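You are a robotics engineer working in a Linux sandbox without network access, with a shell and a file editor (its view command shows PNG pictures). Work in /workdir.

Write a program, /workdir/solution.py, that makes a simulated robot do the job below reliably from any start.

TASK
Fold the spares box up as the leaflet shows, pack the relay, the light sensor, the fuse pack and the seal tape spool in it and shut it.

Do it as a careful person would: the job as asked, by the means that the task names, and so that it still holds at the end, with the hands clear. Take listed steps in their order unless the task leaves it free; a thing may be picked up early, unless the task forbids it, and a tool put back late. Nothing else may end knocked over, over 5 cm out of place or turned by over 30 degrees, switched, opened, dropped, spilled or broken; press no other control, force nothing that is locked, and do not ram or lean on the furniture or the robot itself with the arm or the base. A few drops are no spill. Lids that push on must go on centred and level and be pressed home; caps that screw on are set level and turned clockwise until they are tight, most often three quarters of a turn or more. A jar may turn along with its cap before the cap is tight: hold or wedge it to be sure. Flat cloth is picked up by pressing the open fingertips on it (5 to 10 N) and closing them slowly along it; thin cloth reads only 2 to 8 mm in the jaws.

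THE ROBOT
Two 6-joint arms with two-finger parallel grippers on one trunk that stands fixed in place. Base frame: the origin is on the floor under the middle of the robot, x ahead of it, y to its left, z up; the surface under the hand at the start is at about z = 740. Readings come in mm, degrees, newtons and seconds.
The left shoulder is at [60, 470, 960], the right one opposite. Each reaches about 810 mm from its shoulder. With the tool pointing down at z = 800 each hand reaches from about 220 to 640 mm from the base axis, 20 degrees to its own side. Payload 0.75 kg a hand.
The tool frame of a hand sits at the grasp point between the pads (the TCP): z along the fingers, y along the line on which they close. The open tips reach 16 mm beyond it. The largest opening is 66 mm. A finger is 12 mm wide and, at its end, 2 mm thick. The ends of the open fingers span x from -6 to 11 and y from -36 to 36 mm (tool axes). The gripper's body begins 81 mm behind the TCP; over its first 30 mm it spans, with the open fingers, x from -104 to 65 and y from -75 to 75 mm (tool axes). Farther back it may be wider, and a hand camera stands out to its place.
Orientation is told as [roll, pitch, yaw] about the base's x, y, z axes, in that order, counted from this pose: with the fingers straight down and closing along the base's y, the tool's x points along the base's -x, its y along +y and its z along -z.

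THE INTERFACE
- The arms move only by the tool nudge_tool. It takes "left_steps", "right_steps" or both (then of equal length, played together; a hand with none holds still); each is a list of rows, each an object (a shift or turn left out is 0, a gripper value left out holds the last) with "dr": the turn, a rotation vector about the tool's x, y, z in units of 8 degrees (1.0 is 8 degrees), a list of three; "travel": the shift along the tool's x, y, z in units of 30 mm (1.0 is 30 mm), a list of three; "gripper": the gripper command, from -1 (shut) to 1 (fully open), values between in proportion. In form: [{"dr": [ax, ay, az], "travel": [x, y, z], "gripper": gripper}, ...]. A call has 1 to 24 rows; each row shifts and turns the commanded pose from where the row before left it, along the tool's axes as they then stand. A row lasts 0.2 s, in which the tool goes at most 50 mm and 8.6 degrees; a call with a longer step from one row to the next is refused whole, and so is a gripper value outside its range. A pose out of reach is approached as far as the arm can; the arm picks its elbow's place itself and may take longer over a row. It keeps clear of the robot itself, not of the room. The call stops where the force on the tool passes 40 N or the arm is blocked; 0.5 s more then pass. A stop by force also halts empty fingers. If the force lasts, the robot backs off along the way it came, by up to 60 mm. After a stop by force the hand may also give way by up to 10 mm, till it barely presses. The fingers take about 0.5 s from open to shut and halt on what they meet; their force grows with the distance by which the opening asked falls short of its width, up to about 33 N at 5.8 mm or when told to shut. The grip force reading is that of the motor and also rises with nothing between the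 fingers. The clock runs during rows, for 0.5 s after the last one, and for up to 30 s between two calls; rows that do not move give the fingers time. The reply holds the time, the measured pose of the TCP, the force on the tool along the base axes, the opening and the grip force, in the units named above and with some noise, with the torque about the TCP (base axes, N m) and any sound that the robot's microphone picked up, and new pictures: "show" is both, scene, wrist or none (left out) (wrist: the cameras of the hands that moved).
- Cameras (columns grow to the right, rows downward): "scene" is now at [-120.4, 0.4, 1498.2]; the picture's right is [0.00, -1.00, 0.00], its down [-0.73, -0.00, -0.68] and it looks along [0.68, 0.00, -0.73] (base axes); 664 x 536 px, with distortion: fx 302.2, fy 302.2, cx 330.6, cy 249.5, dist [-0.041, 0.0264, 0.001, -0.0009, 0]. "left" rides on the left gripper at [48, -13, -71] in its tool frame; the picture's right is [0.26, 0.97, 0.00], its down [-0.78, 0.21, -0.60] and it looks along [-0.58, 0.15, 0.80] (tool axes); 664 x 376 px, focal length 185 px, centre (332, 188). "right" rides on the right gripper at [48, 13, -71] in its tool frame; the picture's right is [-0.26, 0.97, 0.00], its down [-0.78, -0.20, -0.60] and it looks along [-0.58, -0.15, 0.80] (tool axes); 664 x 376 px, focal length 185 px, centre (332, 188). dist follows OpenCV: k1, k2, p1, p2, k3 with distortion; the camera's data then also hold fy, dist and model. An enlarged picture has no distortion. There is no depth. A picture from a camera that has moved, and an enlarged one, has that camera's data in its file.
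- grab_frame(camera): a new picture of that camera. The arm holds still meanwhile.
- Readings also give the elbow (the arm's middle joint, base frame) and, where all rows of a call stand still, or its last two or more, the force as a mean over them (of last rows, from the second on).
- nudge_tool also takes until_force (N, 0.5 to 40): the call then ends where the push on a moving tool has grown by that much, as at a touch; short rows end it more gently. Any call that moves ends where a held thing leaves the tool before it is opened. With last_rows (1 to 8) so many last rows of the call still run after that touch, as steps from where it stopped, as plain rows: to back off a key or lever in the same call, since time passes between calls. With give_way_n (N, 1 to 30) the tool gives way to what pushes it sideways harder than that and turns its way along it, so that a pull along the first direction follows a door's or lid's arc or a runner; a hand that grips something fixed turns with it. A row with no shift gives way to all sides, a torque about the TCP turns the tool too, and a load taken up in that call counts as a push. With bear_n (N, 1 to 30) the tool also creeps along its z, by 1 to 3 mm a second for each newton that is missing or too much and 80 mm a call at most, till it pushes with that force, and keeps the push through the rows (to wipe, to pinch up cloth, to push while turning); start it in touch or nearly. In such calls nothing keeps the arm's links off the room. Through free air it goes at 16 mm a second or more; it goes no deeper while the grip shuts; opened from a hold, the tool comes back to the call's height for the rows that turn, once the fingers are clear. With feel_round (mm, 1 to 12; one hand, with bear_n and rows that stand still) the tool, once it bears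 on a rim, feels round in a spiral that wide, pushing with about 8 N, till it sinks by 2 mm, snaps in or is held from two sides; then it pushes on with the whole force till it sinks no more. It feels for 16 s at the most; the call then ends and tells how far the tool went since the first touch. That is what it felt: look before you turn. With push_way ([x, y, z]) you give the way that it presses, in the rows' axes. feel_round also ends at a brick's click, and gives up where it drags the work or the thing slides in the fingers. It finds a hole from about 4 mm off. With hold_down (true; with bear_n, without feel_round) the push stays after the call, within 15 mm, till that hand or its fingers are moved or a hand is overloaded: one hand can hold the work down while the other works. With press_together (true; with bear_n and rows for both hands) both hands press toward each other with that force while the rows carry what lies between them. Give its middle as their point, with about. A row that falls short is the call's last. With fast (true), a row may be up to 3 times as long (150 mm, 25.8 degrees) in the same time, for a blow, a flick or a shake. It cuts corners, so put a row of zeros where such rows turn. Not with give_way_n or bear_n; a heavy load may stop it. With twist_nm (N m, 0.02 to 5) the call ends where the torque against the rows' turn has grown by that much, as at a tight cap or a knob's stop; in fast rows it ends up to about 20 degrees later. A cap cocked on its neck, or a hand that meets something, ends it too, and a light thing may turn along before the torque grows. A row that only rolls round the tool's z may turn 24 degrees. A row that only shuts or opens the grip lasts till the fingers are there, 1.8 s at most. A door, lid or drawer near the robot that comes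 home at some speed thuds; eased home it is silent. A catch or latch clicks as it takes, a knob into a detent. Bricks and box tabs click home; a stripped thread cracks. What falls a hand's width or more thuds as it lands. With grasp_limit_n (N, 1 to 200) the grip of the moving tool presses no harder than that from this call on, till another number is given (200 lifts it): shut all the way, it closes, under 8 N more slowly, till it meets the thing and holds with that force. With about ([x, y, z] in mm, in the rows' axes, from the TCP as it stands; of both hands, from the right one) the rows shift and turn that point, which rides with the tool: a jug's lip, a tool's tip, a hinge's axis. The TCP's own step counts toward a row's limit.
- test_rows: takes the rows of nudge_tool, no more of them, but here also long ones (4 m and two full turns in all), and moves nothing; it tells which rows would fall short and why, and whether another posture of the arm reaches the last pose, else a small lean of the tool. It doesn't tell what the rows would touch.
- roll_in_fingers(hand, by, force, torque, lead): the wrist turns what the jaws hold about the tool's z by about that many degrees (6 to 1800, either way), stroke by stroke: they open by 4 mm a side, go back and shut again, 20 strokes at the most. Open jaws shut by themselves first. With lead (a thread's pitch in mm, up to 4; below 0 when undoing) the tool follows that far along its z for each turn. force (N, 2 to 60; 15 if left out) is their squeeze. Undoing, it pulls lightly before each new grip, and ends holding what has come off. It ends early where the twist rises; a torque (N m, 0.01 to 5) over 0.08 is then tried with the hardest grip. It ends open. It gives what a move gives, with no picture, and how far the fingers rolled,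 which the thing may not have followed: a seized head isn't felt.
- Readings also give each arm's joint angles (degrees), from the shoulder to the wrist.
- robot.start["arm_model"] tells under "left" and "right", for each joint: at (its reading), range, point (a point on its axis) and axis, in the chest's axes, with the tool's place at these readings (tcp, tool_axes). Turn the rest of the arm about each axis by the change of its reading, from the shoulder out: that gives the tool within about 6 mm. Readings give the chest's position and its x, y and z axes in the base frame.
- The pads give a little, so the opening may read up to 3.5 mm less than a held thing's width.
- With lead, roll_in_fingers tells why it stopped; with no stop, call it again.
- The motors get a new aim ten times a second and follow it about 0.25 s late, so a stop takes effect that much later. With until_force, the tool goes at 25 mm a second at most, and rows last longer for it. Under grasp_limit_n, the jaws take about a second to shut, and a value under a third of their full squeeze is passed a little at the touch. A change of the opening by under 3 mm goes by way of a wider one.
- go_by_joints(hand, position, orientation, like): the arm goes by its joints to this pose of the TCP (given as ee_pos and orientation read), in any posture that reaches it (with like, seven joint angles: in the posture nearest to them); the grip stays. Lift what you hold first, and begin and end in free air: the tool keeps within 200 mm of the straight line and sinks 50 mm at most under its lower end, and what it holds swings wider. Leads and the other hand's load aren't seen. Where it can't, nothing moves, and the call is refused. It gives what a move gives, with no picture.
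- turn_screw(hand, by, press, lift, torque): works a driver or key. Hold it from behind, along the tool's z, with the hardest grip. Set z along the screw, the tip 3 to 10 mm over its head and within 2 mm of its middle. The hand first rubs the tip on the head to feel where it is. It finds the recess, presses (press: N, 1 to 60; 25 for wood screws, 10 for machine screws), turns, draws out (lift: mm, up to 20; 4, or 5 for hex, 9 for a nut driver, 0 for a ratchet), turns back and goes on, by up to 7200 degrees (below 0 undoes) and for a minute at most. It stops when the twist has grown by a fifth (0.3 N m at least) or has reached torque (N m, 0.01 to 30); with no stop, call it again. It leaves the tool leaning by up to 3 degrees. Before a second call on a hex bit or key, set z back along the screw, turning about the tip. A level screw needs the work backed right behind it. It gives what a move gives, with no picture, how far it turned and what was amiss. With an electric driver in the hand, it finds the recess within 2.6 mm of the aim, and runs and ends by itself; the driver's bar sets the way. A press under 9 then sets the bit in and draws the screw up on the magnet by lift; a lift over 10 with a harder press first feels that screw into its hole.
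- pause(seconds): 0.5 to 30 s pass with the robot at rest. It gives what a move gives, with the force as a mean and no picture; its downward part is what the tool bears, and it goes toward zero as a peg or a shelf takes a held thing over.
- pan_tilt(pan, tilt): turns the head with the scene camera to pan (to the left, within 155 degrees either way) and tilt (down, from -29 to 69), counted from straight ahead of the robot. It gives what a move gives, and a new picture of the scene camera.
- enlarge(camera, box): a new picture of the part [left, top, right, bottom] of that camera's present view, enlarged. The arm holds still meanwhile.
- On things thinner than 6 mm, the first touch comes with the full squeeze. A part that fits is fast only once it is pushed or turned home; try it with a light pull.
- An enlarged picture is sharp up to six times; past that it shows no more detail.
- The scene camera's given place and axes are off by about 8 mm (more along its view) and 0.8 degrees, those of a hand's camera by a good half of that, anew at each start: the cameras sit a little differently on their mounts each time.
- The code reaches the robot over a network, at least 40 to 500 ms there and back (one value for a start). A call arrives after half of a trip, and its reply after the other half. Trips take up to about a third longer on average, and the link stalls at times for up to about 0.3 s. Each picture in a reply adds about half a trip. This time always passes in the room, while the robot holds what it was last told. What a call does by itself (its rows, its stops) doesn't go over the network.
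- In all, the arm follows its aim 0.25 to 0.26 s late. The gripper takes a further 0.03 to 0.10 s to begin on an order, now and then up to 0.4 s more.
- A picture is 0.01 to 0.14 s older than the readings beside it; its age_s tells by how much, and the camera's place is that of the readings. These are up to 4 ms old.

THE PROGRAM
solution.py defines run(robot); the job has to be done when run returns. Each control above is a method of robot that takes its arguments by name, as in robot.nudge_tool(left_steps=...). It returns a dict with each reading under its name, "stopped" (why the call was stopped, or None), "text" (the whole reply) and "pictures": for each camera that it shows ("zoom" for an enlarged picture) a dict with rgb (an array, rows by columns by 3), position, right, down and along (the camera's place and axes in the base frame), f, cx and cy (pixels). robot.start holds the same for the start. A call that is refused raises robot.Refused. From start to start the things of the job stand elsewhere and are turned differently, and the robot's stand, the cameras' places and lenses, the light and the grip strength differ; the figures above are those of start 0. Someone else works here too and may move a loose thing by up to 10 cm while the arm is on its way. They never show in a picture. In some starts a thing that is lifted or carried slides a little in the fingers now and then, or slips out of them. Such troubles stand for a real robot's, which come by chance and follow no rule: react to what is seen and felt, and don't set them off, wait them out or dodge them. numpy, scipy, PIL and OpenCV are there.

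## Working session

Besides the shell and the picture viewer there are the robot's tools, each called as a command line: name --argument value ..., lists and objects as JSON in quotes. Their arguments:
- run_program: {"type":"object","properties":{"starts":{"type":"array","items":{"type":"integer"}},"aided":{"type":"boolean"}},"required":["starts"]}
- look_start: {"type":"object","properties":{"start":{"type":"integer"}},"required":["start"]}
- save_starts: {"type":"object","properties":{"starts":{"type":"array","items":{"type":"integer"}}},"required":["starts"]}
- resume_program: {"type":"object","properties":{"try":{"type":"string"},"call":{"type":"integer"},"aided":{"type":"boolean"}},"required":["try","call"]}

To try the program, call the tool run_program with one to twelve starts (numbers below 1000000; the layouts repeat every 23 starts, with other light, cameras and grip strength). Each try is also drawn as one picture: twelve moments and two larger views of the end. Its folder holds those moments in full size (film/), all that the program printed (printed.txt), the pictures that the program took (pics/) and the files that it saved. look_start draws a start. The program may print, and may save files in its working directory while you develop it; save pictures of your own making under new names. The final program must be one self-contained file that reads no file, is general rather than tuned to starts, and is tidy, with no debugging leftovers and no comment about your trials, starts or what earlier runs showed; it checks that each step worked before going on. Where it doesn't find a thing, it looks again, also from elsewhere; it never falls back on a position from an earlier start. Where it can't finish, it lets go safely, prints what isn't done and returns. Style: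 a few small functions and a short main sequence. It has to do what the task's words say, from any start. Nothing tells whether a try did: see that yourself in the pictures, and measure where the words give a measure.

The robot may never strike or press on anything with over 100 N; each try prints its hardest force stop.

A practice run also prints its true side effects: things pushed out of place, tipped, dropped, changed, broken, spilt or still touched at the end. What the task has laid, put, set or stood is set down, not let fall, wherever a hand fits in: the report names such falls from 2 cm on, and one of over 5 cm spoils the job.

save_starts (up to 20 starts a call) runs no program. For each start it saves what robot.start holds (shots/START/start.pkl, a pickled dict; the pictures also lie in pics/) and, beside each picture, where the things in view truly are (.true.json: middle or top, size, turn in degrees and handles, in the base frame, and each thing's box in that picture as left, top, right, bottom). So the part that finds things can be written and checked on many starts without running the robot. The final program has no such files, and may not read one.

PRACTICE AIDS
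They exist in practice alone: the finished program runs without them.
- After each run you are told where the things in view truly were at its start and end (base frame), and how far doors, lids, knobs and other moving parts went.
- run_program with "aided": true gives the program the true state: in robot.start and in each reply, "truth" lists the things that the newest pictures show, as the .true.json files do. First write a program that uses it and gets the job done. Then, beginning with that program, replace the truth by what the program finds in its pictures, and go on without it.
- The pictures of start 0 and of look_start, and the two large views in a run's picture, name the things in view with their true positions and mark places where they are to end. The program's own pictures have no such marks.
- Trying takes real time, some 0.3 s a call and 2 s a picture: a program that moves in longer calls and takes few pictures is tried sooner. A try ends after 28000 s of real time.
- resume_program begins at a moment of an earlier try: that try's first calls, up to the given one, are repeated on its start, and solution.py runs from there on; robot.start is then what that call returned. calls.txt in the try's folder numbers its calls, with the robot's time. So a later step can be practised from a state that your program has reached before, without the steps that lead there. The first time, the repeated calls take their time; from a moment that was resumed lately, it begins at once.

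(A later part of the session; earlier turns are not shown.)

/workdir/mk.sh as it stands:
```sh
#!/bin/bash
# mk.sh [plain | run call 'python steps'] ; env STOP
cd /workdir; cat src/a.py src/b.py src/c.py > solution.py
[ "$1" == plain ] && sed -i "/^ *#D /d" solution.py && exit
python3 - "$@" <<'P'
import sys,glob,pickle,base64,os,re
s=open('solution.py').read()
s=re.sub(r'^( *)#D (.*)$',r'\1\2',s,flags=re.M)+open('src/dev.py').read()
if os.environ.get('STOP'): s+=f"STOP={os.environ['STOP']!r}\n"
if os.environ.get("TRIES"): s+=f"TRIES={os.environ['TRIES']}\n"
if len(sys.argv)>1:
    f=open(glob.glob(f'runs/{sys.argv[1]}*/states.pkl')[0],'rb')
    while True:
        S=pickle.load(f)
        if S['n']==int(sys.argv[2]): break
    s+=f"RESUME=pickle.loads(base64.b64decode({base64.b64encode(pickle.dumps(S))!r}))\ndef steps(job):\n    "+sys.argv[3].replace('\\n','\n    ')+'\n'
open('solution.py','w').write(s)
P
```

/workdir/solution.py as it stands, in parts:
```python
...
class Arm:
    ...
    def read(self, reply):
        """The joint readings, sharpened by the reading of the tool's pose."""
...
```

```bash
cd /workdir && cat src/b.py
```

```text
# ---------------------------------------------------------------- the box and the spares

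def strip(v0, v1, half0, half1=None):
    """Corners of a panel that lies across the blank, its hinge first."""
    half1 = half1 or half0
    return [(-half0, v0), (half0, v0), (half1, v1), (-half1, v1)]


def blank_panels():
    """Each panel's parent and its corners on the flat blank, its hinge first."""
    panels = {"floor": (None, strip(-71.6, 71.6, 86.6)),
              "front wall": ("floor", strip(-71.6, -119.6, 85.5)),
              "wall top": ("front wall", strip(-119.6, -126.4, 83.7)),
              "inner wall": ("wall top", strip(-126.4, -173.7, 83.7, 81)),
              "back wall": ("floor", strip(71.6, 119.6, 85.5)),
              "lid": ("back wall", strip(119.6, 252.7, 82)),
              "flap": ("lid", strip(252.7, 291.7, 76.8, 65.7))}
    for end, sign in ("near", 1), ("far", -1):
        side = end + " side"
        for name, parent, corners in (
                ("side", "floor", [(86.6, -68.2), (86.6, 68.2), (134.6, 68.2), (134.6, -68.2)]),
                ("front ear", side, [(132.5, -68.2), (90.5, -68.2), (90.5, -128.5), (122, -128.5), (132.5, -109.7)]),
                ("back ear", side, [(132.5, 68.2), (90.5, 68.2), (90.5, 123), (122, 123), (132.5, 103.4)]),
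                ("wing", "lid", [(82, 245), (82, 126.4), (95, 132), (109, 148), (122, 171), (122, 229.7)])):
            panels[f"{end} {name}"] = parent, [(u * sign, v) for u, v in corners]
    return {name: (parent, np.array([(u, v, 1.5) for u, v in corners]))
            for name, (parent, corners) in panels.items()}


def edges_of(corners):
    """Start, end and outward normal of each edge of a flat panel."""
    for a, b in zip(corners, np.roll(corners, -1, 0)):
        normal = np.cross(b - a, UP) / norm(b - a)
        yield a, b, normal * np.sign(normal @ (a - corners.mean(0)))


def on_blank(point):
    return any(cv2.pointPolygonTest(np.float32(corners[:, :2]), tuple(point[:2]), False) > 0
               for _, corners in PANELS.values())


PANELS = blank_panels()
HINGES = {name: np.cross(UP, next(edges_of(corners))[2]) for name, (_, corners) in PANELS.items()}
CUTS = {name: np.array([edge for edge in edges_of(corners) if not on_blank((edge[0] + edge[1]) / 2 + edge[2])])
        .reshape(-1, 3, 3) for name, (_, corners) in PANELS.items()}


class Box:
    """Where the box lies (x, y and the bearing of its v axis) and how far each fold is turned."""

    def __init__(self, place, angles=None):
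        self.place = np.array(place, float)
        self.angles = dict(angles or dict.fromkeys(PANELS, 0.))
        self.origin = vec(*self.place[:2], TABLE)
        v = turn(UP, self.place[2]) @ U
        self.axes = np.stack([np.cross(v, UP) * -np.sign(v[1]), v, UP], 1)

    def point(self, u, v, w=0):
        return self.origin + self.axes @ vec(u, v, w)

    def panels(self):
        """For each panel the matrix and shift that take it from the flat blank into the room."""
        placed = {None: (self.axes, self.origin)}
        for name, (parent, corners) in PANELS.items():
            matrix, shift = placed[parent]
            folded = matrix @ turn(HINGES[name], self.angles[name])
            placed[name] = folded, shift + (matrix - folded) @ corners[0]
        del placed[None]
        return placed

    def pose(self, point, z, x=DOWN, push=ZERO, gap=0, finger=ZERO, edge=None):
        """The pose that puts the lower corner of the fingertips at a point in box coordinates.

        With finger, it is the inner face of the finger on that side; edge picks another spot
        along the fingertip's width.
        """
        axes = tool_axes(self.axes @ z, self.axes @ x)
        if edge is None:
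            edge = 5 if abs(axes[2, 0]) < .1 else 11 if axes[2, 0] < 0 else -1
        offset = vec(edge, np.sign(axes[:, 1] @ self.axes @ finger) * gap / 2, 0)
        return Pose(self.point(*point) - axes @ offset, axes, self.axes @ push, gap)

    def distance(self, other):
        """How far the blank's ends lie from those of another box."""
        return max(norm(self.point(0, v) - other.point(0, v)) for v in (-100, 200))


def block(length, width, height):
    return np.array([(x * length / 2, y * width / 2, z * height) for x in (-1, 1) for y in (-1, 1) for z in (0, 1)])


def disc(diameter, height):
    return np.array([turn(UP, a) @ vec(diameter / 2, 0, height) for a in range(0, 360, 15)])


# Hue range and shape of the coloured part, width in the jaws and place (u, v) in the box.
Spare = namedtuple("Spare", "name hues shape width slot")
SPARES = (Spare("relay", (10, 28), block(33, 27, 21), 27, (0, -28)),
          Spare("light sensor", (205, 235), block(45, 30, 18), 30, (-44, -22)),
          Spare("fuse pack", (115, 160), block(50, 32, 19), 32, (44, -22)),
          Spare("seal tape spool", (-12, 9), disc(50, 17), 50, (0, 30)))


# ---------------------------------------------------------------- seeing

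def best_fit(score, start, spread):
    """The values near start at which score is highest."""
    for scale in 1, .15:
        simplex = start + np.vstack([0 * spread, np.diag(spread * scale)])
        start = minimize(lambda x: -score(x), start, method="Nelder-Mead",
                         options={"initial_simplex": simplex, "xatol": .1, "fatol": np.inf}).x
    return start


class View:
    """A picture, its camera's place and what its colours tell."""

    def __init__(self, picture, camera=None):
        self.position, self.axes = camera or (
            picture["position"], np.stack([picture[k] for k in ("right", "down", "along")], 1))
        self.focal, self.centre = picture["f"], vec(picture["cx"], picture["cy"])
        rgb = picture["rgb"].astype(np.float32)
        pale = rgb.min(2)
        rgb /= np.median(rgb[pale >= np.percentile(pale, 90)], 0)
        hue, self.saturation, self.value = cv2.split(cv2.cvtColor(rgb, cv2.COLOR_RGB2HSV))
        self.hue = (hue + 60) % 360 - 60
        self.warmth = cv2.GaussianBlur(rgb[..., 0] - rgb[..., 2], (0, 0), .8)
        card = np.clip((self.saturation - .18) / .1, -1, 1)
        other = (card > 0) & ((self.hue < 27) | (self.hue > 55))
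        lit = np.clip((self.value - np.where(card > 0, .2, .42)) / .1, 0, 1)
        self.card = np.float32(np.where(other, 0, card) * lit)
        self.shades = np.log(self.value[self.card > .5])
        around = cv2.morphologyEx(self.value, cv2.MORPH_CLOSE, np.ones((9, 9)))
        self.cuts = cv2.GaussianBlur((around - self.value) / (around + .2), (0, 0), 1.2) - .08

    def pixels(self, points):
        seen = (points - self.position) @ self.axes
        return seen[..., :2] / np.maximum(seen[..., 2:], 1) * self.focal + self.centre

    def spot(self, pixel, height=0):
        """The point at a height above the table that a pixel shows."""
        ray = self.axes @ vec(*(pixel - self.centre) / self.focal, 1)
        return self.position + ray * (TABLE + height - self.position[2]) / ray[2]

    def fine(self, points):
        """Pixels in the sixteenths that OpenCV draws with."""
        return np.int32(np.round(self.pixels(points) * 16))

    def cover(self, solids):
        """The mask of the pixels that some convex solids cover."""
        mask = np.zeros(self.card.shape, np.uint8)
        for corners in solids:
            cv2.fillConvexPoly(mask, cv2.convexHull(self.fine(corners)), 1, shift=4)
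        return mask

    def match(self, box):
        """How well a box's outline and its dark cut edges agree with the picture."""
        slabs, lines = [], np.zeros(self.card.shape, np.uint8)
        for name, (matrix, shift) in box.panels().items():
            corners = PANELS[name][1] @ matrix.T + shift
            slabs.append(np.vstack([corners + matrix[:, 2] * 1.5, corners - matrix[:, 2] * 1.5]))
            cuts = CUTS[name] @ matrix.T
            facing = cuts[:, 2] @ (self.position - corners[0]) > .2 * norm(self.position - corners[0])
            cv2.polylines(lines, list(self.fine(cuts[facing, :2] + shift)), False, 1, shift=4)
        return np.vdot(self.card, self.cover(slabs)) + 12 * np.vdot(self.cuts, lines)

    def shading(self, box):
        """How well the card's brightness is explained by giving each panel one shade."""
        faces = [PANELS[name][1] @ matrix.T + shift for name, (matrix, shift) in box.panels().items()]
        labels = np.zeros(self.card.shape, np.uint8)
        for i in np.argsort([face.mean(0) @ vec(-.1, 0, 1) for face in faces]):
            cv2.fillConvexPoly(labels, self.fine(faces[i]), int(i + 1), shift=4)
        labels = labels[self.card > .5]
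        return (np.bincount(labels, self.shades) ** 2 / np.maximum(np.bincount(labels), 1)).sum()

    def likeness(self, box):
        return self.match(box) + self.shading(box)

    def fit_place(self, box, spread):
        place = best_fit(lambda x: self.match(Box(x, box.angles)), box.place, vec(1, 1, .35) * spread)
        return Box(place, box.angles)

    def fit_folds(self, box, names):
        """The box with the named folds turned alike to where they match best."""
        def turned(angle):
            return Box(box.place, {**box.angles, **dict.fromkeys(names, angle)})
        rough = max(range(-45 if "ear" in names[0] else 0, 150, 3), key=lambda a: self.likeness(turned(a)))
        return max([box] + [turned(rough + d) for d in range(-2, 3)], key=self.likeness)

    def fit_box(self, box, folds=()):
        """The box as this picture shows it; folds are groups of panels that may have turned."""
        for names in folds:
            box = self.fit_folds(box, names)
        box = self.fit_place(box, 12)
        for names in folds:
            box = self.fit_folds(box, names)
        return self.fit_place(box, 2) if folds else box

    def agreement(self, box):
        """The share of the box's plainly seen outline area that is card in the picture."""
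        mask = self.cover(PANELS[name][1] @ matrix.T + shift for name, (matrix, shift) in box.panels().items())
        return np.vdot(self.card > 0, mask * 1.) / max(np.vdot(np.abs(self.card) > 0, mask * 1.), mask.sum() / 3, 1)

    def find(self, spare, near=None):
        """x, y and bearing of a spare on the table or in the box, or None."""
        colour = ((self.hue > spare.hues[0]) & (self.hue < spare.hues[1])
                  & (self.saturation > (.5 if spare.hues[1] < 30 else .25)) & (self.value > .2))
        colour = cv2.morphologyEx(np.uint8(colour), cv2.MORPH_CLOSE, np.ones((5, 5)))
        best, found = 0, None
        for contour in cv2.findContours(colour, cv2.RETR_EXTERNAL, cv2.CHAIN_APPROX_SIMPLE)[0]:
            hull = cv2.convexHull(contour)
            blob = cv2.fillConvexPoly(np.zeros_like(colour), hull, 1) if cv2.contourArea(hull) > 30 else None
            if blob is None:
                continue
            spot = self.spot(np.argwhere(blob).mean(0)[::-1], 12)
            if not (180 < spot[0] < 800 and abs(spot[1]) < 560) or (near is not None and norm(spot[:2] - near[:2]) > 130):
                continue
            size = blob.sum() / max(self.cover([spare.shape + vec(*spot[:2], TABLE)]).sum(), 1)
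            ring = cv2.dilate(blob, np.ones((13, 13))) > blob
            merit = min(size, 1 / size) * (self.value[ring] > .35).mean()
            if merit > max(best, .3):
                best, found = merit, (blob, spot)
        return found and self.fit_spare(spare, *found)

    def fit_spare(self, spare, blob, spot):
        evidence = cv2.GaussianBlur(np.float32(np.where(blob, 1, -np.clip(self.value * 3, .3, 1))), (0, 0), 1)

        def score(x):
            return np.vdot(evidence, self.cover([spare.shape @ turn(UP, x[2]).T + vec(*x[:2], TABLE)]))
        return max((best_fit(score, vec(*spot[:2], angle), vec(4, 4, 20)) for angle in (0, 45, 90, 135)), key=score)

    def table_edge(self):
        """The least x at which the table is seen right across the middle."""
        grid = np.array([[(x, y, TABLE) for y in range(-200, 201, 10)] for x in range(150, 400)], float)
        column, row = self.pixels(grid).transpose(2, 0, 1)
        bright = map_coordinates(self.value, [row, column], order=1, mode="nearest") > .45
        return 150 + np.argmax(bright.mean(1) > .9)

    def fit_blank(self, box):
        """The camera's place that fits the flat blank's edges in the picture, and its covariance.

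        Returns None if too little of the outline is found.
        """
        points, normals = BLANK_RIM @ box.axes.T + box.origin, BLANK_NORMALS @ box.axes.T
        height, width = self.warmth.shape

        def seen(x, points):
            axes, position = shifted(self.position, self.axes, x)[::-1]
            local = (points - position) @ axes
            return local[:, :2] / np.maximum(local[:, 2:], 1) * self.focal + self.centre

        def sample(image, pixels):
            return map_coordinates(image, [pixels[..., 1], pixels[..., 0]], order=1, mode="nearest")

        x = np.zeros(6)
        for reach in 30, 15, 8, 4, 3:
            start = seen(x, points)
            across = (seen(x, points + np.cross(normals, UP)) - start) @ vec((0, -1), (1, 0))
            across *= np.sign(((seen(x, points + normals) - start) * across).sum(1))[:, None]
            across /= norm(across, axis=1)[:, None] + 1e-9
            offsets = np.arange(-reach - 2, reach + 2.1, .5)
            profile = sample(self.warmth, start[:, None] + offsets[:, None] * across[:, None])
            drop = profile[:, :-4] - profile[:, 4:]
            peak = drop[:, 1:-1].argmax(1) + 1
            before, top, after = (drop[np.arange(len(drop)), peak + d] for d in (-1, 0, 1))
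            fraction = np.clip((before - after) / np.minimum(before - 2 * top + after, -1e-6) / 2, -1, 1)
            edge = start + (offsets[peak + 2] + fraction / 2)[:, None] * across
            good = ((top > .06) & (sample(self.value, edge + 7 * across) > .7 * sample(self.value, edge - 3 * across))
                    & (edge > 3).all(1) & (edge < (width - 4, height - 4)).all(1))
            if good.sum() < 70:
                return None
            fit = least_squares(lambda y: np.r_[((seen(y, points[good]) - edge[good]) * across[good]).sum(1), (y - x) * .02],
                                x, loss="cauchy", f_scale=reach / 6)
            x = fit.x
        if (np.abs(fit.fun[:-6]) < 1).mean() < .8:
            return None
        return shifted(self.position, self.axes, x), np.linalg.inv(fit.jac.T @ fit.jac)


def shifted(position, axes, x):
    """A camera shifted along and turned about its own axes; a unit of turn is 1 mm at 300 mm."""
    return position + axes @ x[:3], axes @ turn(np.degrees(x[3:] / 300))


def blank_rim():
    """Points on the upper edge of the flat blank's outline, and its outward normals there."""
    rim = [(a + (b - a) * s / norm(b - a) + UP * 1.5, normal)
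           for name, cuts in CUTS.items() for a, b, normal in cuts
           if not on_blank((a + b) / 2 + 8 * normal) and not ("wing" in name and min(a[1], b[1]) < 170)
           for s in np.arange(3, norm(b - a) - 2.9, 4)]
    return np.array([(p, n) for p, n in rim if not (p[1] < -170 and 28 < abs(p[0]) < 67)]).transpose(1, 0, 2)


BLANK_RIM, BLANK_NORMALS = blank_rim()
```

resume_program --try "064_start0" --call 485 --aided true

```text
start 0: the program ran to its end; ended at 1078 s after 36 calls; force stops 0; side effects: none; picture: runs/071_start0/film.png
truly, at the start (base frame, mm): spares box middle [466.0, -14.0, 741.0], turned 164.0 degrees; relay middle [506.0, 218.0, 750.0], turned 64.0 degrees; spares box inside top [465.0, -15.0, 743.0], turned 164.0 degrees; light sensor middle [516.0, 350.0, 749.0], turned -75.0 degrees; fuse pack middle [489.0, -383.0, 749.0], turned 138.0 degrees; seal tape spool middle [345.0, -340.0, 748.0], turned 47.0 degrees; spares box right front ear middle [386.0, 110.0, 741.0], turned to -0.0 degrees (shut 90.0, open 0.0); spares box inner wall middle [506.0, 131.0, 741.0], turned to 0.0 degrees (shut 90.0, open 0.0); spares box wall top middle [499.0, 105.0, 741.0], turned to -0.0 degrees (shut 90.0, open 0.0); spares box front wall middle [492.0, 79.0, 741.0], turned to -0.0 degrees (shut 90.0, open 0.0); spares box right side middle [359.0, 16.0, 741.0], turned to 0.0 degrees (shut 90.0, open 0.0); spares box right lid wing middle [318.0, -169.0, 741.0], turned to 0.0 degrees (shut 90.0, open 0.0); spares box right back ear middle [333.0, -75.0, 741.0], turned to 0.0 degrees (shut 90.0, open 0.0); spares box lid middle [415.0, -193.0, 741.0], turned to -0.0 degrees (shut 90.0, open 0.0); spares box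 left front ear middle [598.0, 50.0, 741.0], turned to -0.0 degrees (shut 90.0, open 0.0); spares box lid flap middle [392.0, -276.0, 741.0], turned to 0.0 degrees (shut 90.0, open 0.0)
truly, at the end (base frame, mm): spares box middle [396.0, 13.0, 741.0], turned -171.0 degrees; relay middle [401.0, 41.0, 753.0], turned -69.0 degrees; spares box inside top [397.0, 12.0, 743.0], turned -171.0 degrees; light sensor middle [435.0, 43.0, 752.0], turned -80.0 degrees; fuse pack middle [349.0, 39.0, 752.0], turned -80.0 degrees; seal tape spool middle [400.0, -11.0, 751.0], turned 86.0 degrees; spares box wall top middle [386.0, 81.0, 790.0], turned to 90.0 degrees (shut 90.0, open 0.0); spares box front wall middle [386.0, 84.0, 766.0], turned to 89.4 degrees (shut 90.0, open 0.0); spares box right front ear middle [329.0, 72.0, 766.0], turned to 89.6 degrees (shut 90.0, open 0.0); spares box lid flap middle [387.0, 73.0, 770.0], turned to 87.2 degrees (shut 90.0, open 0.0); spares box inner wall middle [387.0, 77.0, 766.0], turned to 89.1 degrees (shut 90.0, open 0.0); spares box right back ear middle [348.0, -63.0, 766.0], turned to 90.8 degrees (shut 90.0, open 0.0); spares box back wall middle [407.0, -59.0, 766.0], turned to 87.5 degrees (shut 90.0, open 0.0); spares box lid middle [397.0, 6.0, 790.0], turned to 92.4 degrees (shut 90.0, open 0.0); spares box right lid wing middle [316.0, -3.0, 771.0], turned to 89.4 degrees (shut 90.0, open 0.0); spares box right side middle [311.0, 0.0, 766.0], turned to 89.7 degrees (shut 90.0, open 0.0)
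truly, parts that move: spares box right front ear turns from 90 (shut) to 0 (open) degrees: -0 at the start, -0 to 90 on the way, 89.6 at the end; spares box inner wall turns from 90 (shut) to 0 (open) degrees: 0 at the start, 0 to 92.4 on the way, 89.1 at the end; spares box wall top turns from 90 (shut) to 0 (open) degrees: -0 at the start, -0 to 91.3 on the way, 90 at the end; spares box front wall turns from 90 (shut) to 0 (open) degrees: -0 at the start, -0 to 90.5 on the way, 89.4 at the end; spares box right side turns from 90 (shut) to 0 (open) degrees: 0 at the start, 0 to 89.7 on the way, 89.7 at the end; spares box right lid wing turns from 90 (shut) to 0 (open) degrees: 0 at the start, 0 to 90.7 on the way, 89.4 at the end; spares box right back ear turns from 90 (shut) to 0 (open) degrees: 0 at the start, 0 to 96.9 on the way, 90.8 at the end; spares box lid turns from 90 (shut) to 0 (open) degrees: -0 at the start, -1.2 to 92.6 on the way, 92.4 at the end
485 shutting lid: ERR[-3.6 -1.1 2. ] moved6 |over B-5,-1,0 e-9,5,0 F2,7,3 bw:86 fl:77 li:59 nw:88 moved26 bw:91 fbe:95 li:53 |ready B2,0,0 e2,-2,-2 F3,3,2 li:67 |in B0,0,0 e-2,-5,-5 F1,-4,1 fl:112 |down B-1,2,1 e0,0,-4 F3,4,4 bw:87 li:82 |F e-2,-4,-6 F1,-4,0 |out B-1,2,1 e1,1,-7 F0,2,2 fl:90 li:88 |shut B-1,2,1 e1,0,-7 F4,4,10 bw:91 fl:88 li:92 ERR[-3.8 -1.2 -0.6] li?86/92 bw:88 fbe:91 nbe:92
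512 pressing lid home: ERR[-3.5 -1.4 -0.8] |home B-4,-1,1 e2,0,0 F0,0,30 fl:86 iw:89 wt:91 ERR[-3.7 -1.2 -0.6] li?86/92
521 calls 1065 s
```

```bash
cd /workdir && sed -n 330,402p src/c.py
```

```text
def fold_lid_panel(job, fold, least):
    def done():
        job.look(fold.panel)
        return job.box.angles[fold.panel] > least

    attempt(job, "folding the " + fold.panel, partial(crease, job, fold), done)


# ---------------------------------------------------------------- ears and front wall

def fold_ear(job, end, sign, way):
    """Turn in the ear of the near or far side at the front (way 1) or the back (way -1)."""
    arm, name = (job.front, end + " front ear") if way > 0 else (job.back, end + " back ear")
    mirror = vec(sign, way, 1)

    def pad(angle, force=0, radius=42, away=0):
        hand = turn(UP, -np.clip(angle, 0, 90))
        ear = turn(UP, -angle)
        point = vec(86.6, -68.2, 15) + ear @ vec(1.5 + 6 * abs((hand.T @ ear)[1, 0]) + away, -radius, 0)
        z = turn(V, np.interp(angle, (0, 90, 140), (8, 0, -20))) @ slant(27, 90)
        return job.box.pose(mirror * point, mirror * z, mirror * (hand @ -V), mirror * (ear @ -U * force), 50,
                            mirror * (hand @ U), edge=5)

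    def act():
        hold(job, job.other(arm), -32 * sign, *((35, 38) if way > 0 else (-15, 32)), force=20)
        start = pad(-40, radius=38, away=8)
        job.hover(arm, start, pad(45), pad(90), pad(162), height=60)
        job.go(arm, start, step=15)
        job.work(arm, pad(-10, 1), pad(20, 2), pad(50, 2))
        job.trace(arm, [pad(a, 2.5) for a in (80, 105, 130, 150, 162, 162)], 10, 7)
        job.call("pause", seconds=4)
        job.work(arm, pad(140, 1), pad(115), pad(95), pad(90, away=10))
        job.lift(arm, 70)
        job.lift(job.other(arm))

    def done():
        job.look(name, end + " side")
        return job.box.angles[name] > 78

    attempt(job, "turning in the " + name, act, done)


def under_front(job, angle, lift=0, radius=84, w=0, gap=0, u=0):
    """The pose of the finger under the strip that makes the front wall, raised by some angle."""
    tipped = turn(U, -angle)
    return job.box.pose(vec(u, -71.6, 1.5 + w) + tipped @ vec(0, -radius, -4), slant(np.interp(angle, (0, 90), (35, 25)), 90),
                        U, tipped @ UP * lift, gap, V)


def over_front(job, angle, gap, force):
    """The pose of the finger that rolls the inner wall over the top of the standing front wall."""
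    tipped = turn(U, -angle)
    point = (vec(0, -71.6, 49.5) + turn(U, -min(angle * .8, 90)) @ UP * 6.8
             + tipped @ vec(0, -1.5 - 2 * max(0, tipped[2, 2]), 32))
    return job.box.pose(point, slant(np.interp(angle, (30, 90, 120), (25, 5, 0)), 90), U, tipped @ V * force, gap, V, edge=5)


def start_front(job):
    """Lift the box by a side, get a finger under the front strip and bend it up a little."""
    arm, holder = job.front, job.back
    side, under = partial(side_grip, job, holder, 1, -20, 25), partial(under_front, job, u=55)

    def act():
        take_wall(job, holder, side)
        job.hover(arm, under(0, radius=125, w=12), under(45), height=60)
        job.go(arm, under(0, radius=125, w=12), step=15)
        job.go(holder, side(w=62), step=8)
        job.go(arm, under(0, radius=86, w=12), step=8)
        job.move({arm: [under(18, 1)], holder: [side(force=6)]}, step=5)
        job.move({arm: [under(32, 3), under(45, 3)], holder: [side(force=8)] * 2}, step=6, rest=4)
        job.move({arm: [under(30), under(15), under(0, radius=92, w=8)], holder: [side(force=2)] * 3}, step=10)
        job.go(arm, under(0, radius=125, w=8))
        job.grip(holder, 40)
```

View /workdir/runs/071_start0/film.png

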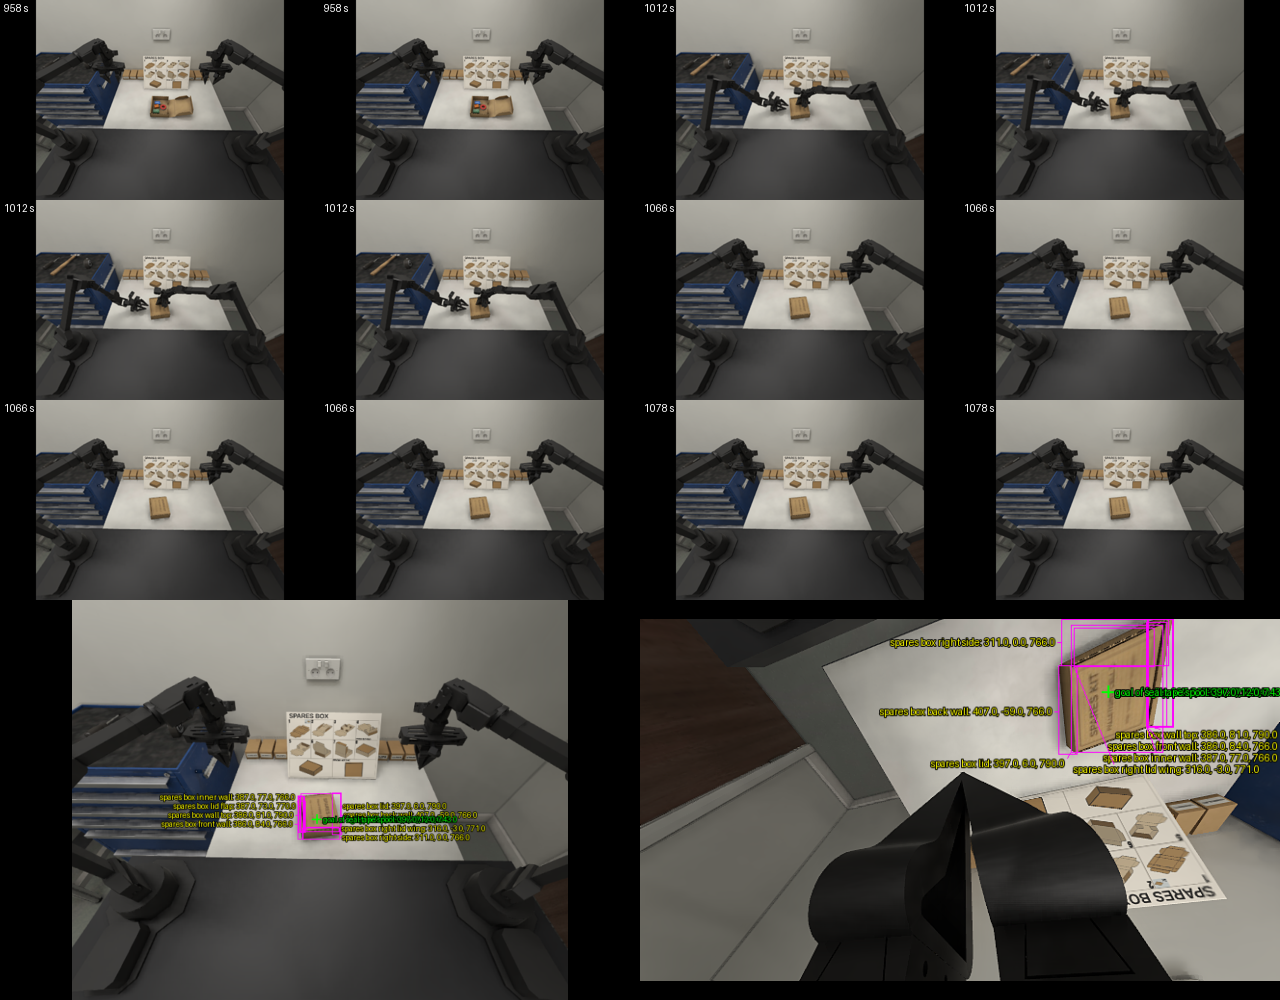

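```bash
cd /workdir && sed -n 305,330p src/c.py; ./mk.sh && python3 -c "import ast;ast.parse(open('solution.py').read())"; nproc
```

```text
def side_creases(job, end, sign):
    """The ways to crease a side, the preferred ones first."""
    for (u, v, spot), arm in product(((0, 10, -35), (30, 30, -35), (30, 10, -55), (30, 55, -10)),
                                     (job.front, job.back)):
        way = job.inward(arm)
        for lean in (30, 42)[::sign]:
            yield Crease(end + " side", arm, vec(86.6 * sign, spot * way, 0), U * sign, 48, V * way,
                         lean, 9, 160, 8, (u, v * way, 42))


def handiest(job, creases):
    return max(creases, key=lambda fold: min(room_for(job, fold), 8))


def fold_side(job, end, sign):
    """Stand up the near or the far side."""
    def done():
        job.look(end + " side", end + " front ear", end + " back ear")
        return job.box.angles[end + " side"] > 80

    attempt(job, f"folding the {end} side", lambda: crease(job, handiest(job, side_creases(job, end, sign))), done)


def fold_lid_panel(job, fold, least):
2
```

run_program --starts '[1,2,4,5,6,7,8,9]' --aided true

```text
start 1: the program ran to its end; ended at 1054 s after 545 calls; force stops 0; side effects: none; picture: runs/072_start1/film.png
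truly, at the start (base frame, mm): spares box middle [460.0, -54.0, 741.0], turned -157.0 degrees; relay middle [669.0, 371.0, 750.0], turned 37.0 degrees; spares box inside top [460.0, -55.0, 743.0], turned -157.0 degrees; light sensor middle [434.0, 329.0, 749.0], turned -173.0 degrees; fuse pack middle [682.0, -374.0, 749.0], turned 170.0 degrees; seal tape spool middle [372.0, -359.0, 748.0], turned -41.0 degrees; spares box right back ear middle [395.0, -184.0, 741.0], turned to 0.0 degrees (shut 90.0, open 0.0); spares box right side middle [358.0, -97.0, 741.0], turned to 0.0 degrees (shut 90.0, open 0.0); spares box right lid wing middle [441.0, -267.0, 741.0], turned to 0.0 degrees (shut 90.0, open 0.0); spares box inner wall middle [402.0, 85.0, 741.0], turned to 0.0 degrees (shut 90.0, open 0.0); spares box back wall middle [497.0, -142.0, 741.0], turned to -0.0 degrees (shut 90.0, open 0.0); spares box wall top middle [412.0, 60.0, 741.0], turned to -0.0 degrees (shut 90.0, open 0.0); spares box right front ear middle [320.0, -7.0, 741.0], turned to -0.0 degrees (shut 90.0, open 0.0); spares box front wall middle [423.0, 34.0, 741.0], turned to -0.0 degrees (shut 90.0, open 0.0); spares box lid middle [532.0, -226.0, 741.0], turned to -0.0 degrees (shut 90.0, open 0.0); spares box left front ear middle [524.0, 79.0, 741.0], turned to -0.0 degrees (shut 90.0, open 0.0)
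truly, at the end (base frame, mm): spares box middle [397.0, 16.0, 741.0], turned -174.0 degrees; spares box inside top [397.0, 14.0, 743.0], turned -174.0 degrees; light sensor middle [440.0, 41.0, 752.0], turned 93.0 degrees; spares box wall top middle [390.0, 84.0, 789.0], turned to 91.3 degrees (shut 90.0, open 0.0); spares box front wall middle [390.0, 87.0, 766.0], turned to 89.4 degrees (shut 90.0, open 0.0); spares box lid flap middle [391.0, 76.0, 770.0], turned to 87.4 degrees (shut 90.0, open 0.0); spares box inner wall middle [391.0, 80.0, 766.0], turned to 87.8 degrees (shut 90.0, open 0.0); spares box right back ear middle [345.0, -57.0, 766.0], turned to 91.8 degrees (shut 90.0, open 0.0); spares box back wall middle [404.0, -57.0, 766.0], turned to 87.6 degrees (shut 90.0, open 0.0); spares box lid middle [398.0, 9.0, 790.0], turned to 92.3 degrees (shut 90.0, open 0.0); spares box right lid wing middle [318.0, 4.0, 772.0], turned to 97.5 degrees (shut 90.0, open 0.0); spares box right side middle [311.0, 7.0, 766.0], turned to 89.8 degrees (shut 90.0, open 0.0); spares box left lid wing middle [475.0, 19.0, 772.0], turned to 102.6 degrees (shut 90.0, open 0.0); spares box left side middle [483.0, 24.0, 766.0], turned to 89.8 degrees (shut 90.0, open 0.0)
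truly, parts that move: spares box right back ear turns from 90 (shut) to 0 (open) degrees: 0 at the start, -72.2 to 164.2 on the way, 91.8 at the end; spares box right side turns from 90 (shut) to 0 (open) degrees: 0 at the start, 0 to 158.9 on the way, 89.8 at the end; spares box right lid wing turns from 90 (shut) to 0 (open) degrees: 0 at the start, 0 to 163.7 on the way, 97.5 at the end; spares box inner wall turns from 90 (shut) to 0 (open) degrees: 0 at the start, 0 to 110.1 on the way, 87.8 at the end; spares box back wall turns from 90 (shut) to 0 (open) degrees: -0 at the start, -0.7 to 90.7 on the way, 87.6 at the end; spares box wall top turns from 90 (shut) to 0 (open) degrees: -0 at the start, -0 to 97.4 on the way, 91.3 at the end; spares box right front ear turns from 90 (shut) to 0 (open) degrees: -0 at the start, -72.3 to 164.5 on the way, 89.6 at the end; spares box front wall turns from 90 (shut) to 0 (open) degrees: -0 at the start, -0 to 91.3 on the way, 89.4 at the end
0 finding blank: 17/17 17/17 [462. -56.9 -68. ] off[ 2. -2.9 -1. ] edge255
61 folding near side: |w1.0 e0,1,-1 F14,-4,8 |up e-3,1,3 F13,-2,0 ns:25 nbe:-40 nfe:-40 ns:94
92 folding far side:
92 sliding box: |w-1.8 e2,-1,0 F-9,-2,8 ns:90 |up e2,-1,-2 F-16,-1,-2 fs:17 ffe:-30
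132 turning in near front ear: nfe:96
154 turning in far front ear: ffe:97
175 turning in near back ear: ffe:92 nbe:96
198 turning in far back ear: nfe:91
219 raising front wall: fw:15
238 locking front wall: |over e-2,-1,1 F1,1,5 fbe:98 ffe:90 fs:90 fw:88 iw:36 nfe:90 wt:96 |pinch16 e7,4,0 F2,1,4 fw:90 iw:93 wt:75 |loose9.2/6 e4,1,-1 F0,2,3 iw:107 wt:74 [ 263 heard: click, click] |top e0,-2,2 F0,1,34 iw:91 wt:90 |open e0,-2,2 F0,1,35 iw:88 moved5 wt:92
269 packing relay:
269 sliding box: moved5
294 packing light sensor:
309 packing fuse pack: moved5
324 packing seal tape spool:
339 folding near wing:
339 sliding box: moved7 ERR[ 2.5 0.7 -0. ] ERR[ 4.2 0.4 -0.4] |w2.7 e0,-1,-1 F13,2,11 iw:90 |up e-5,3,-1 F12,1,-1 nw:19 ERR[2. 0.7 1. ] moved6 nw:98 wt:89
384 folding far wing: ERR[2.7 0.7 0.8] ERR[ 3.2 1. -0.5] |w1.1 e2,0,0 F-11,2,7 |up e1,1,-4 F-15,0,-3 fw:14 ERR[2. 0.5 0.9] [folding the far wing: not yet] ERR[3. 0.6 0.6] ERR[4. 0.3 0.4] |w1.3 e1,1,0 F-10,2,10 fw:5 |up e3,1,-3 F-13,0,-1 fw:20 ERR[0.1 0.8 1.2] moved4
443 folding flap: ERR[2. 0.7 0.7] ERR[3.2 0.4 0.5] |w2.1 e2,0,0 F2,14,12 fw:103 |up e1,-1,0 F3,16,0 fl:20 fl:80
472 raising back wall:
472 sliding box: ERR[0.2 1. 1.2] moved9 ERR[-3.7 -0.2 -0.7] moved12 bw:16 iw:94 wt:86
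500 shutting lid:
500 sliding box: ERR[-4.1 -0.9 -0.7] ERR[-4.2 -0. -0.7] moved13 ERR[-4.3 -0.9 -0.7] |over B-3,0,1 e-3,3,1 F4,8,6 iw:96 li:57 nw:102 ERR[1.9 0.7 0.1] moved21 bw:88 nw:98 wt:84 |ready B2,0,0 e3,-1,-1 F1,1,2 li:68 |in B1,2,-1 e-3,-5,-4 F1,-5,1 fl:111 |down B-1,2,0 e0,1,-4 F3,4,6 fl:112 li:82 |F e-3,-5,-5 F1,-5,-1 |out B0,3,0 e2,2,-7 F2,3,2 fl:90 li:90 |shut B-1,2,0 e1,1,-5 F4,5,11 bw:91 li:92 ERR[-3.8 -0.1 -0.2] li?86/91 fl?83/89 bw:88 fbe:93 nbe:92
536 pressing lid home: ERR[-3.7 -0.2 -0.3] |home B-4,0,0 e1,0,-1 F-1,0,29 fl:86 iw:88 wt:92 ERR[-4.2 -0.1 -0.1] li?86/92 [The box is folded, packed and shut.]
545 calls 1041 s

start 2: the program ran to its end; ended at 940 s after 545 calls; force stops 0; side effects: none; picture: runs/072_start2/film.png
truly, at the start (base frame, mm): spares box middle [457.0, 67.0, 741.0], turned 166.0 degrees; relay middle [401.0, 311.0, 750.0], turned -75.0 degrees; spares box inside top [457.0, 66.0, 743.0], turned 166.0 degrees; light sensor middle [487.0, 387.0, 749.0], turned 1.0 degrees; fuse pack middle [388.0, -372.0, 749.0], turned -128.0 degrees; seal tape spool middle [557.0, -294.0, 748.0], turned -43.0 degrees; spares box lid middle [412.0, -113.0, 741.0], turned to -0.0 degrees (shut 90.0, open 0.0); spares box right lid wing middle [314.0, -92.0, 741.0], turned to 0.0 degrees (shut 90.0, open 0.0); spares box right front ear middle [374.0, 189.0, 741.0], turned to -0.0 degrees (shut 90.0, open 0.0); spares box lid flap middle [391.0, -197.0, 741.0], turned to 0.0 degrees (shut 90.0, open 0.0); spares box back wall middle [434.0, -26.0, 741.0], turned to -0.0 degrees (shut 90.0, open 0.0); spares box right side middle [350.0, 94.0, 741.0], turned to 0.0 degrees (shut 90.0, open 0.0); spares box left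 lid wing middle [509.0, -141.0, 741.0], turned to 0.0 degrees (shut 90.0, open 0.0); spares box front wall middle [480.0, 160.0, 741.0], turned to -0.0 degrees (shut 90.0, open 0.0); spares box wall top middle [487.0, 187.0, 741.0], turned to -0.0 degrees (shut 90.0, open 0.0); spares box right back ear middle [327.0, 2.0, 741.0], turned to 0.0 degrees (shut 90.0, open 0.0)
truly, at the end (base frame, mm): spares box middle [400.0, 0.0, 741.0], turned 178.0 degrees; relay middle [409.0, 32.0, 753.0], turned -94.0 degrees; spares box inside top [400.0, -2.0, 743.0], turned 178.0 degrees; light sensor middle [444.0, 24.0, 752.0], turned -95.0 degrees; fuse pack middle [362.0, 37.0, 752.0], turned -94.0 degrees; seal tape spool middle [401.0, -23.0, 751.0], turned 44.0 degrees; spares box lid flap middle [391.0, -244.0, 810.0], turned to 78.3 degrees (shut 90.0, open 0.0); spares box right lid wing middle [313.0, -177.0, 791.0], turned to 96.7 degrees (shut 90.0, open 0.0); spares box lid middle [393.0, -182.0, 773.0], turned to -1.4 degrees (shut 90.0, open 0.0); spares box left lid wing middle [471.0, -183.0, 791.0], turned to 102.5 degrees (shut 90.0, open 0.0); spares box wall top middle [403.0, 69.0, 790.0], turned to 83.5 degrees (shut 90.0, open 0.0); spares box right front ear middle [345.0, 71.0, 766.0], turned to 89.6 degrees (shut 90.0, open 0.0); spares box front wall middle [403.0, 72.0, 766.0], turned to 89.4 degrees (shut 90.0, open 0.0); spares box inner wall middle [402.0, 65.0, 767.0], turned to 95.5 degrees (shut 90.0, open 0.0); spares box right back ear middle [337.0, -63.0, 766.0], turned to 95.9 degrees (shut 90.0, open 0.0); spares box back wall middle [396.0, -95.0, 748.0], turned to 16.8 degrees (shut 90.0, open 0.0)
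truly, parts that move: spares box lid turns from 90 (shut) to 0 (open) degrees: -0 at the start, -3.5 to 0.2 on the way, -1.4 at the end; spares box right lid wing turns from 90 (shut) to 0 (open) degrees: 0 at the start, 0 to 163.3 on the way, 96.7 at the end; spares box right front ear turns from 90 (shut) to 0 (open) degrees: -0 at the start, -73.2 to 163.5 on the way, 89.6 at the end; spares box lid flap turns from 90 (shut) to 0 (open) degrees: 0 at the start, 0 to 138.9 on the way, 78.3 at the end; spares box back wall turns from 90 (shut) to 0 (open) degrees: -0 at the start, -1.1 to 17.2 on the way, 16.8 at the end; spares box right side turns from 90 (shut) to 0 (open) degrees: 0 at the start, 0 to 160.2 on the way, 88.9 at the end; spares box left lid wing turns from 90 (shut) to 0 (open) degrees: 0 at the start, 0 to 172 on the way, 102.5 at the end; spares box front wall turns from 90 (shut) to 0 (open) degrees: -0 at the start, -0 to 91.3 on the way, 89.4 at the end
0 finding blank: 16/16 16/16 [ 464.4 70.1 -104.2] off[ 7.4 3.1 -0.2] edge231
58 folding near side: |w-0.3 e0,-1,-1 F12,-1,10 |up e-2,-3,-1 F15,-3,-2 ns:19 nbe:-43 nfe:-41 ns:95
92 folding far side:
92 sliding box: |w-0.9 e1,-1,0 F-10,-2,9 ns:90 |up e1,-1,-3 F-15,0,-3 fs:16 ffe:-31
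134 turning in near front ear: nfe:96 ns:88
156 turning in far front ear: ffe:96
178 turning in near back ear: ffe:94 nbe:98
201 turning in far back ear: nfe:91
222 raising front wall: moved4 fw:16
241 locking front wall: |over e-3,-2,0 F-2,1,4 fbe:97 ffe:89 fs:89 fw:87 iw:52 ns:90 wt:85 |pinch8 e7,-1,-3 F0,1,5 fw:90 iw:110 nfe:90 wt:70 |loose9.1/8 e4,-3,-2 F2,0,0 [ 266 heard: click, click] |top e0,-1,1 F0,4,34 iw:87 wt:94 tilt2 |open e0,-1,1 F1,3,35 tilt3 wt?89/95 moved6
272 packing relay:
286 packing light sensor:
301 packing fuse pack:
301 sliding box: ERR[-2.1 -0.5 0.6] moved10 moved5
326 packing seal tape spool:
341 folding near wing:
341 sliding box: moved8 |w1.5 e3,-2,-1 F17,6,19 iw:88 |up e-6,2,-1 F14,2,-1 nw:20 moved6 nw:97 wt:91
383 folding far wing: |w0.5 e1,2,0 F-9,2,9 |up e1,1,-3 F-15,1,-2 fw:16 [folding the far wing: not yet] |w0.4 e0,2,0 F-9,3,10 fw:6 |up e3,1,-2 F-14,2,-1 fw:23
445 folding flap: |w1.3 e3,3,0 F5,17,19 fw:103 |up e3,1,-2 F2,15,-2 fl:18 fl:79
472 raising back wall:
472 sliding box: ERR[-5.7 -1. -0.1] moved15 bw:17 iw:92 wt:88
500 shutting lid:
500 sliding box: ERR[-6.1 -1.1 0.1] ERR[-5.9 -0.7 -0.5] moved21 [sliding the box: not yet] ERR[-6.8 -1.3 -0.1] ERR[-5.1 -0. 0.1] moved21 [sliding the box: not yet] ERR[-5.8 -1.1 0.2] ERR[-5.2 -0.9 -0.2] moved20 [sliding the box: not yet] ERR[-6.1 -1.5 0.1] ERR[-5.9 -0.3 0.2] moved29 [sliding the box: not yet] ERR[-6.4 -1.3 0.4] ERR[-5.7 -0.6 -0.3] moved19 [sliding the box: not yet] [Not done: sliding the box, and the steps after it.]
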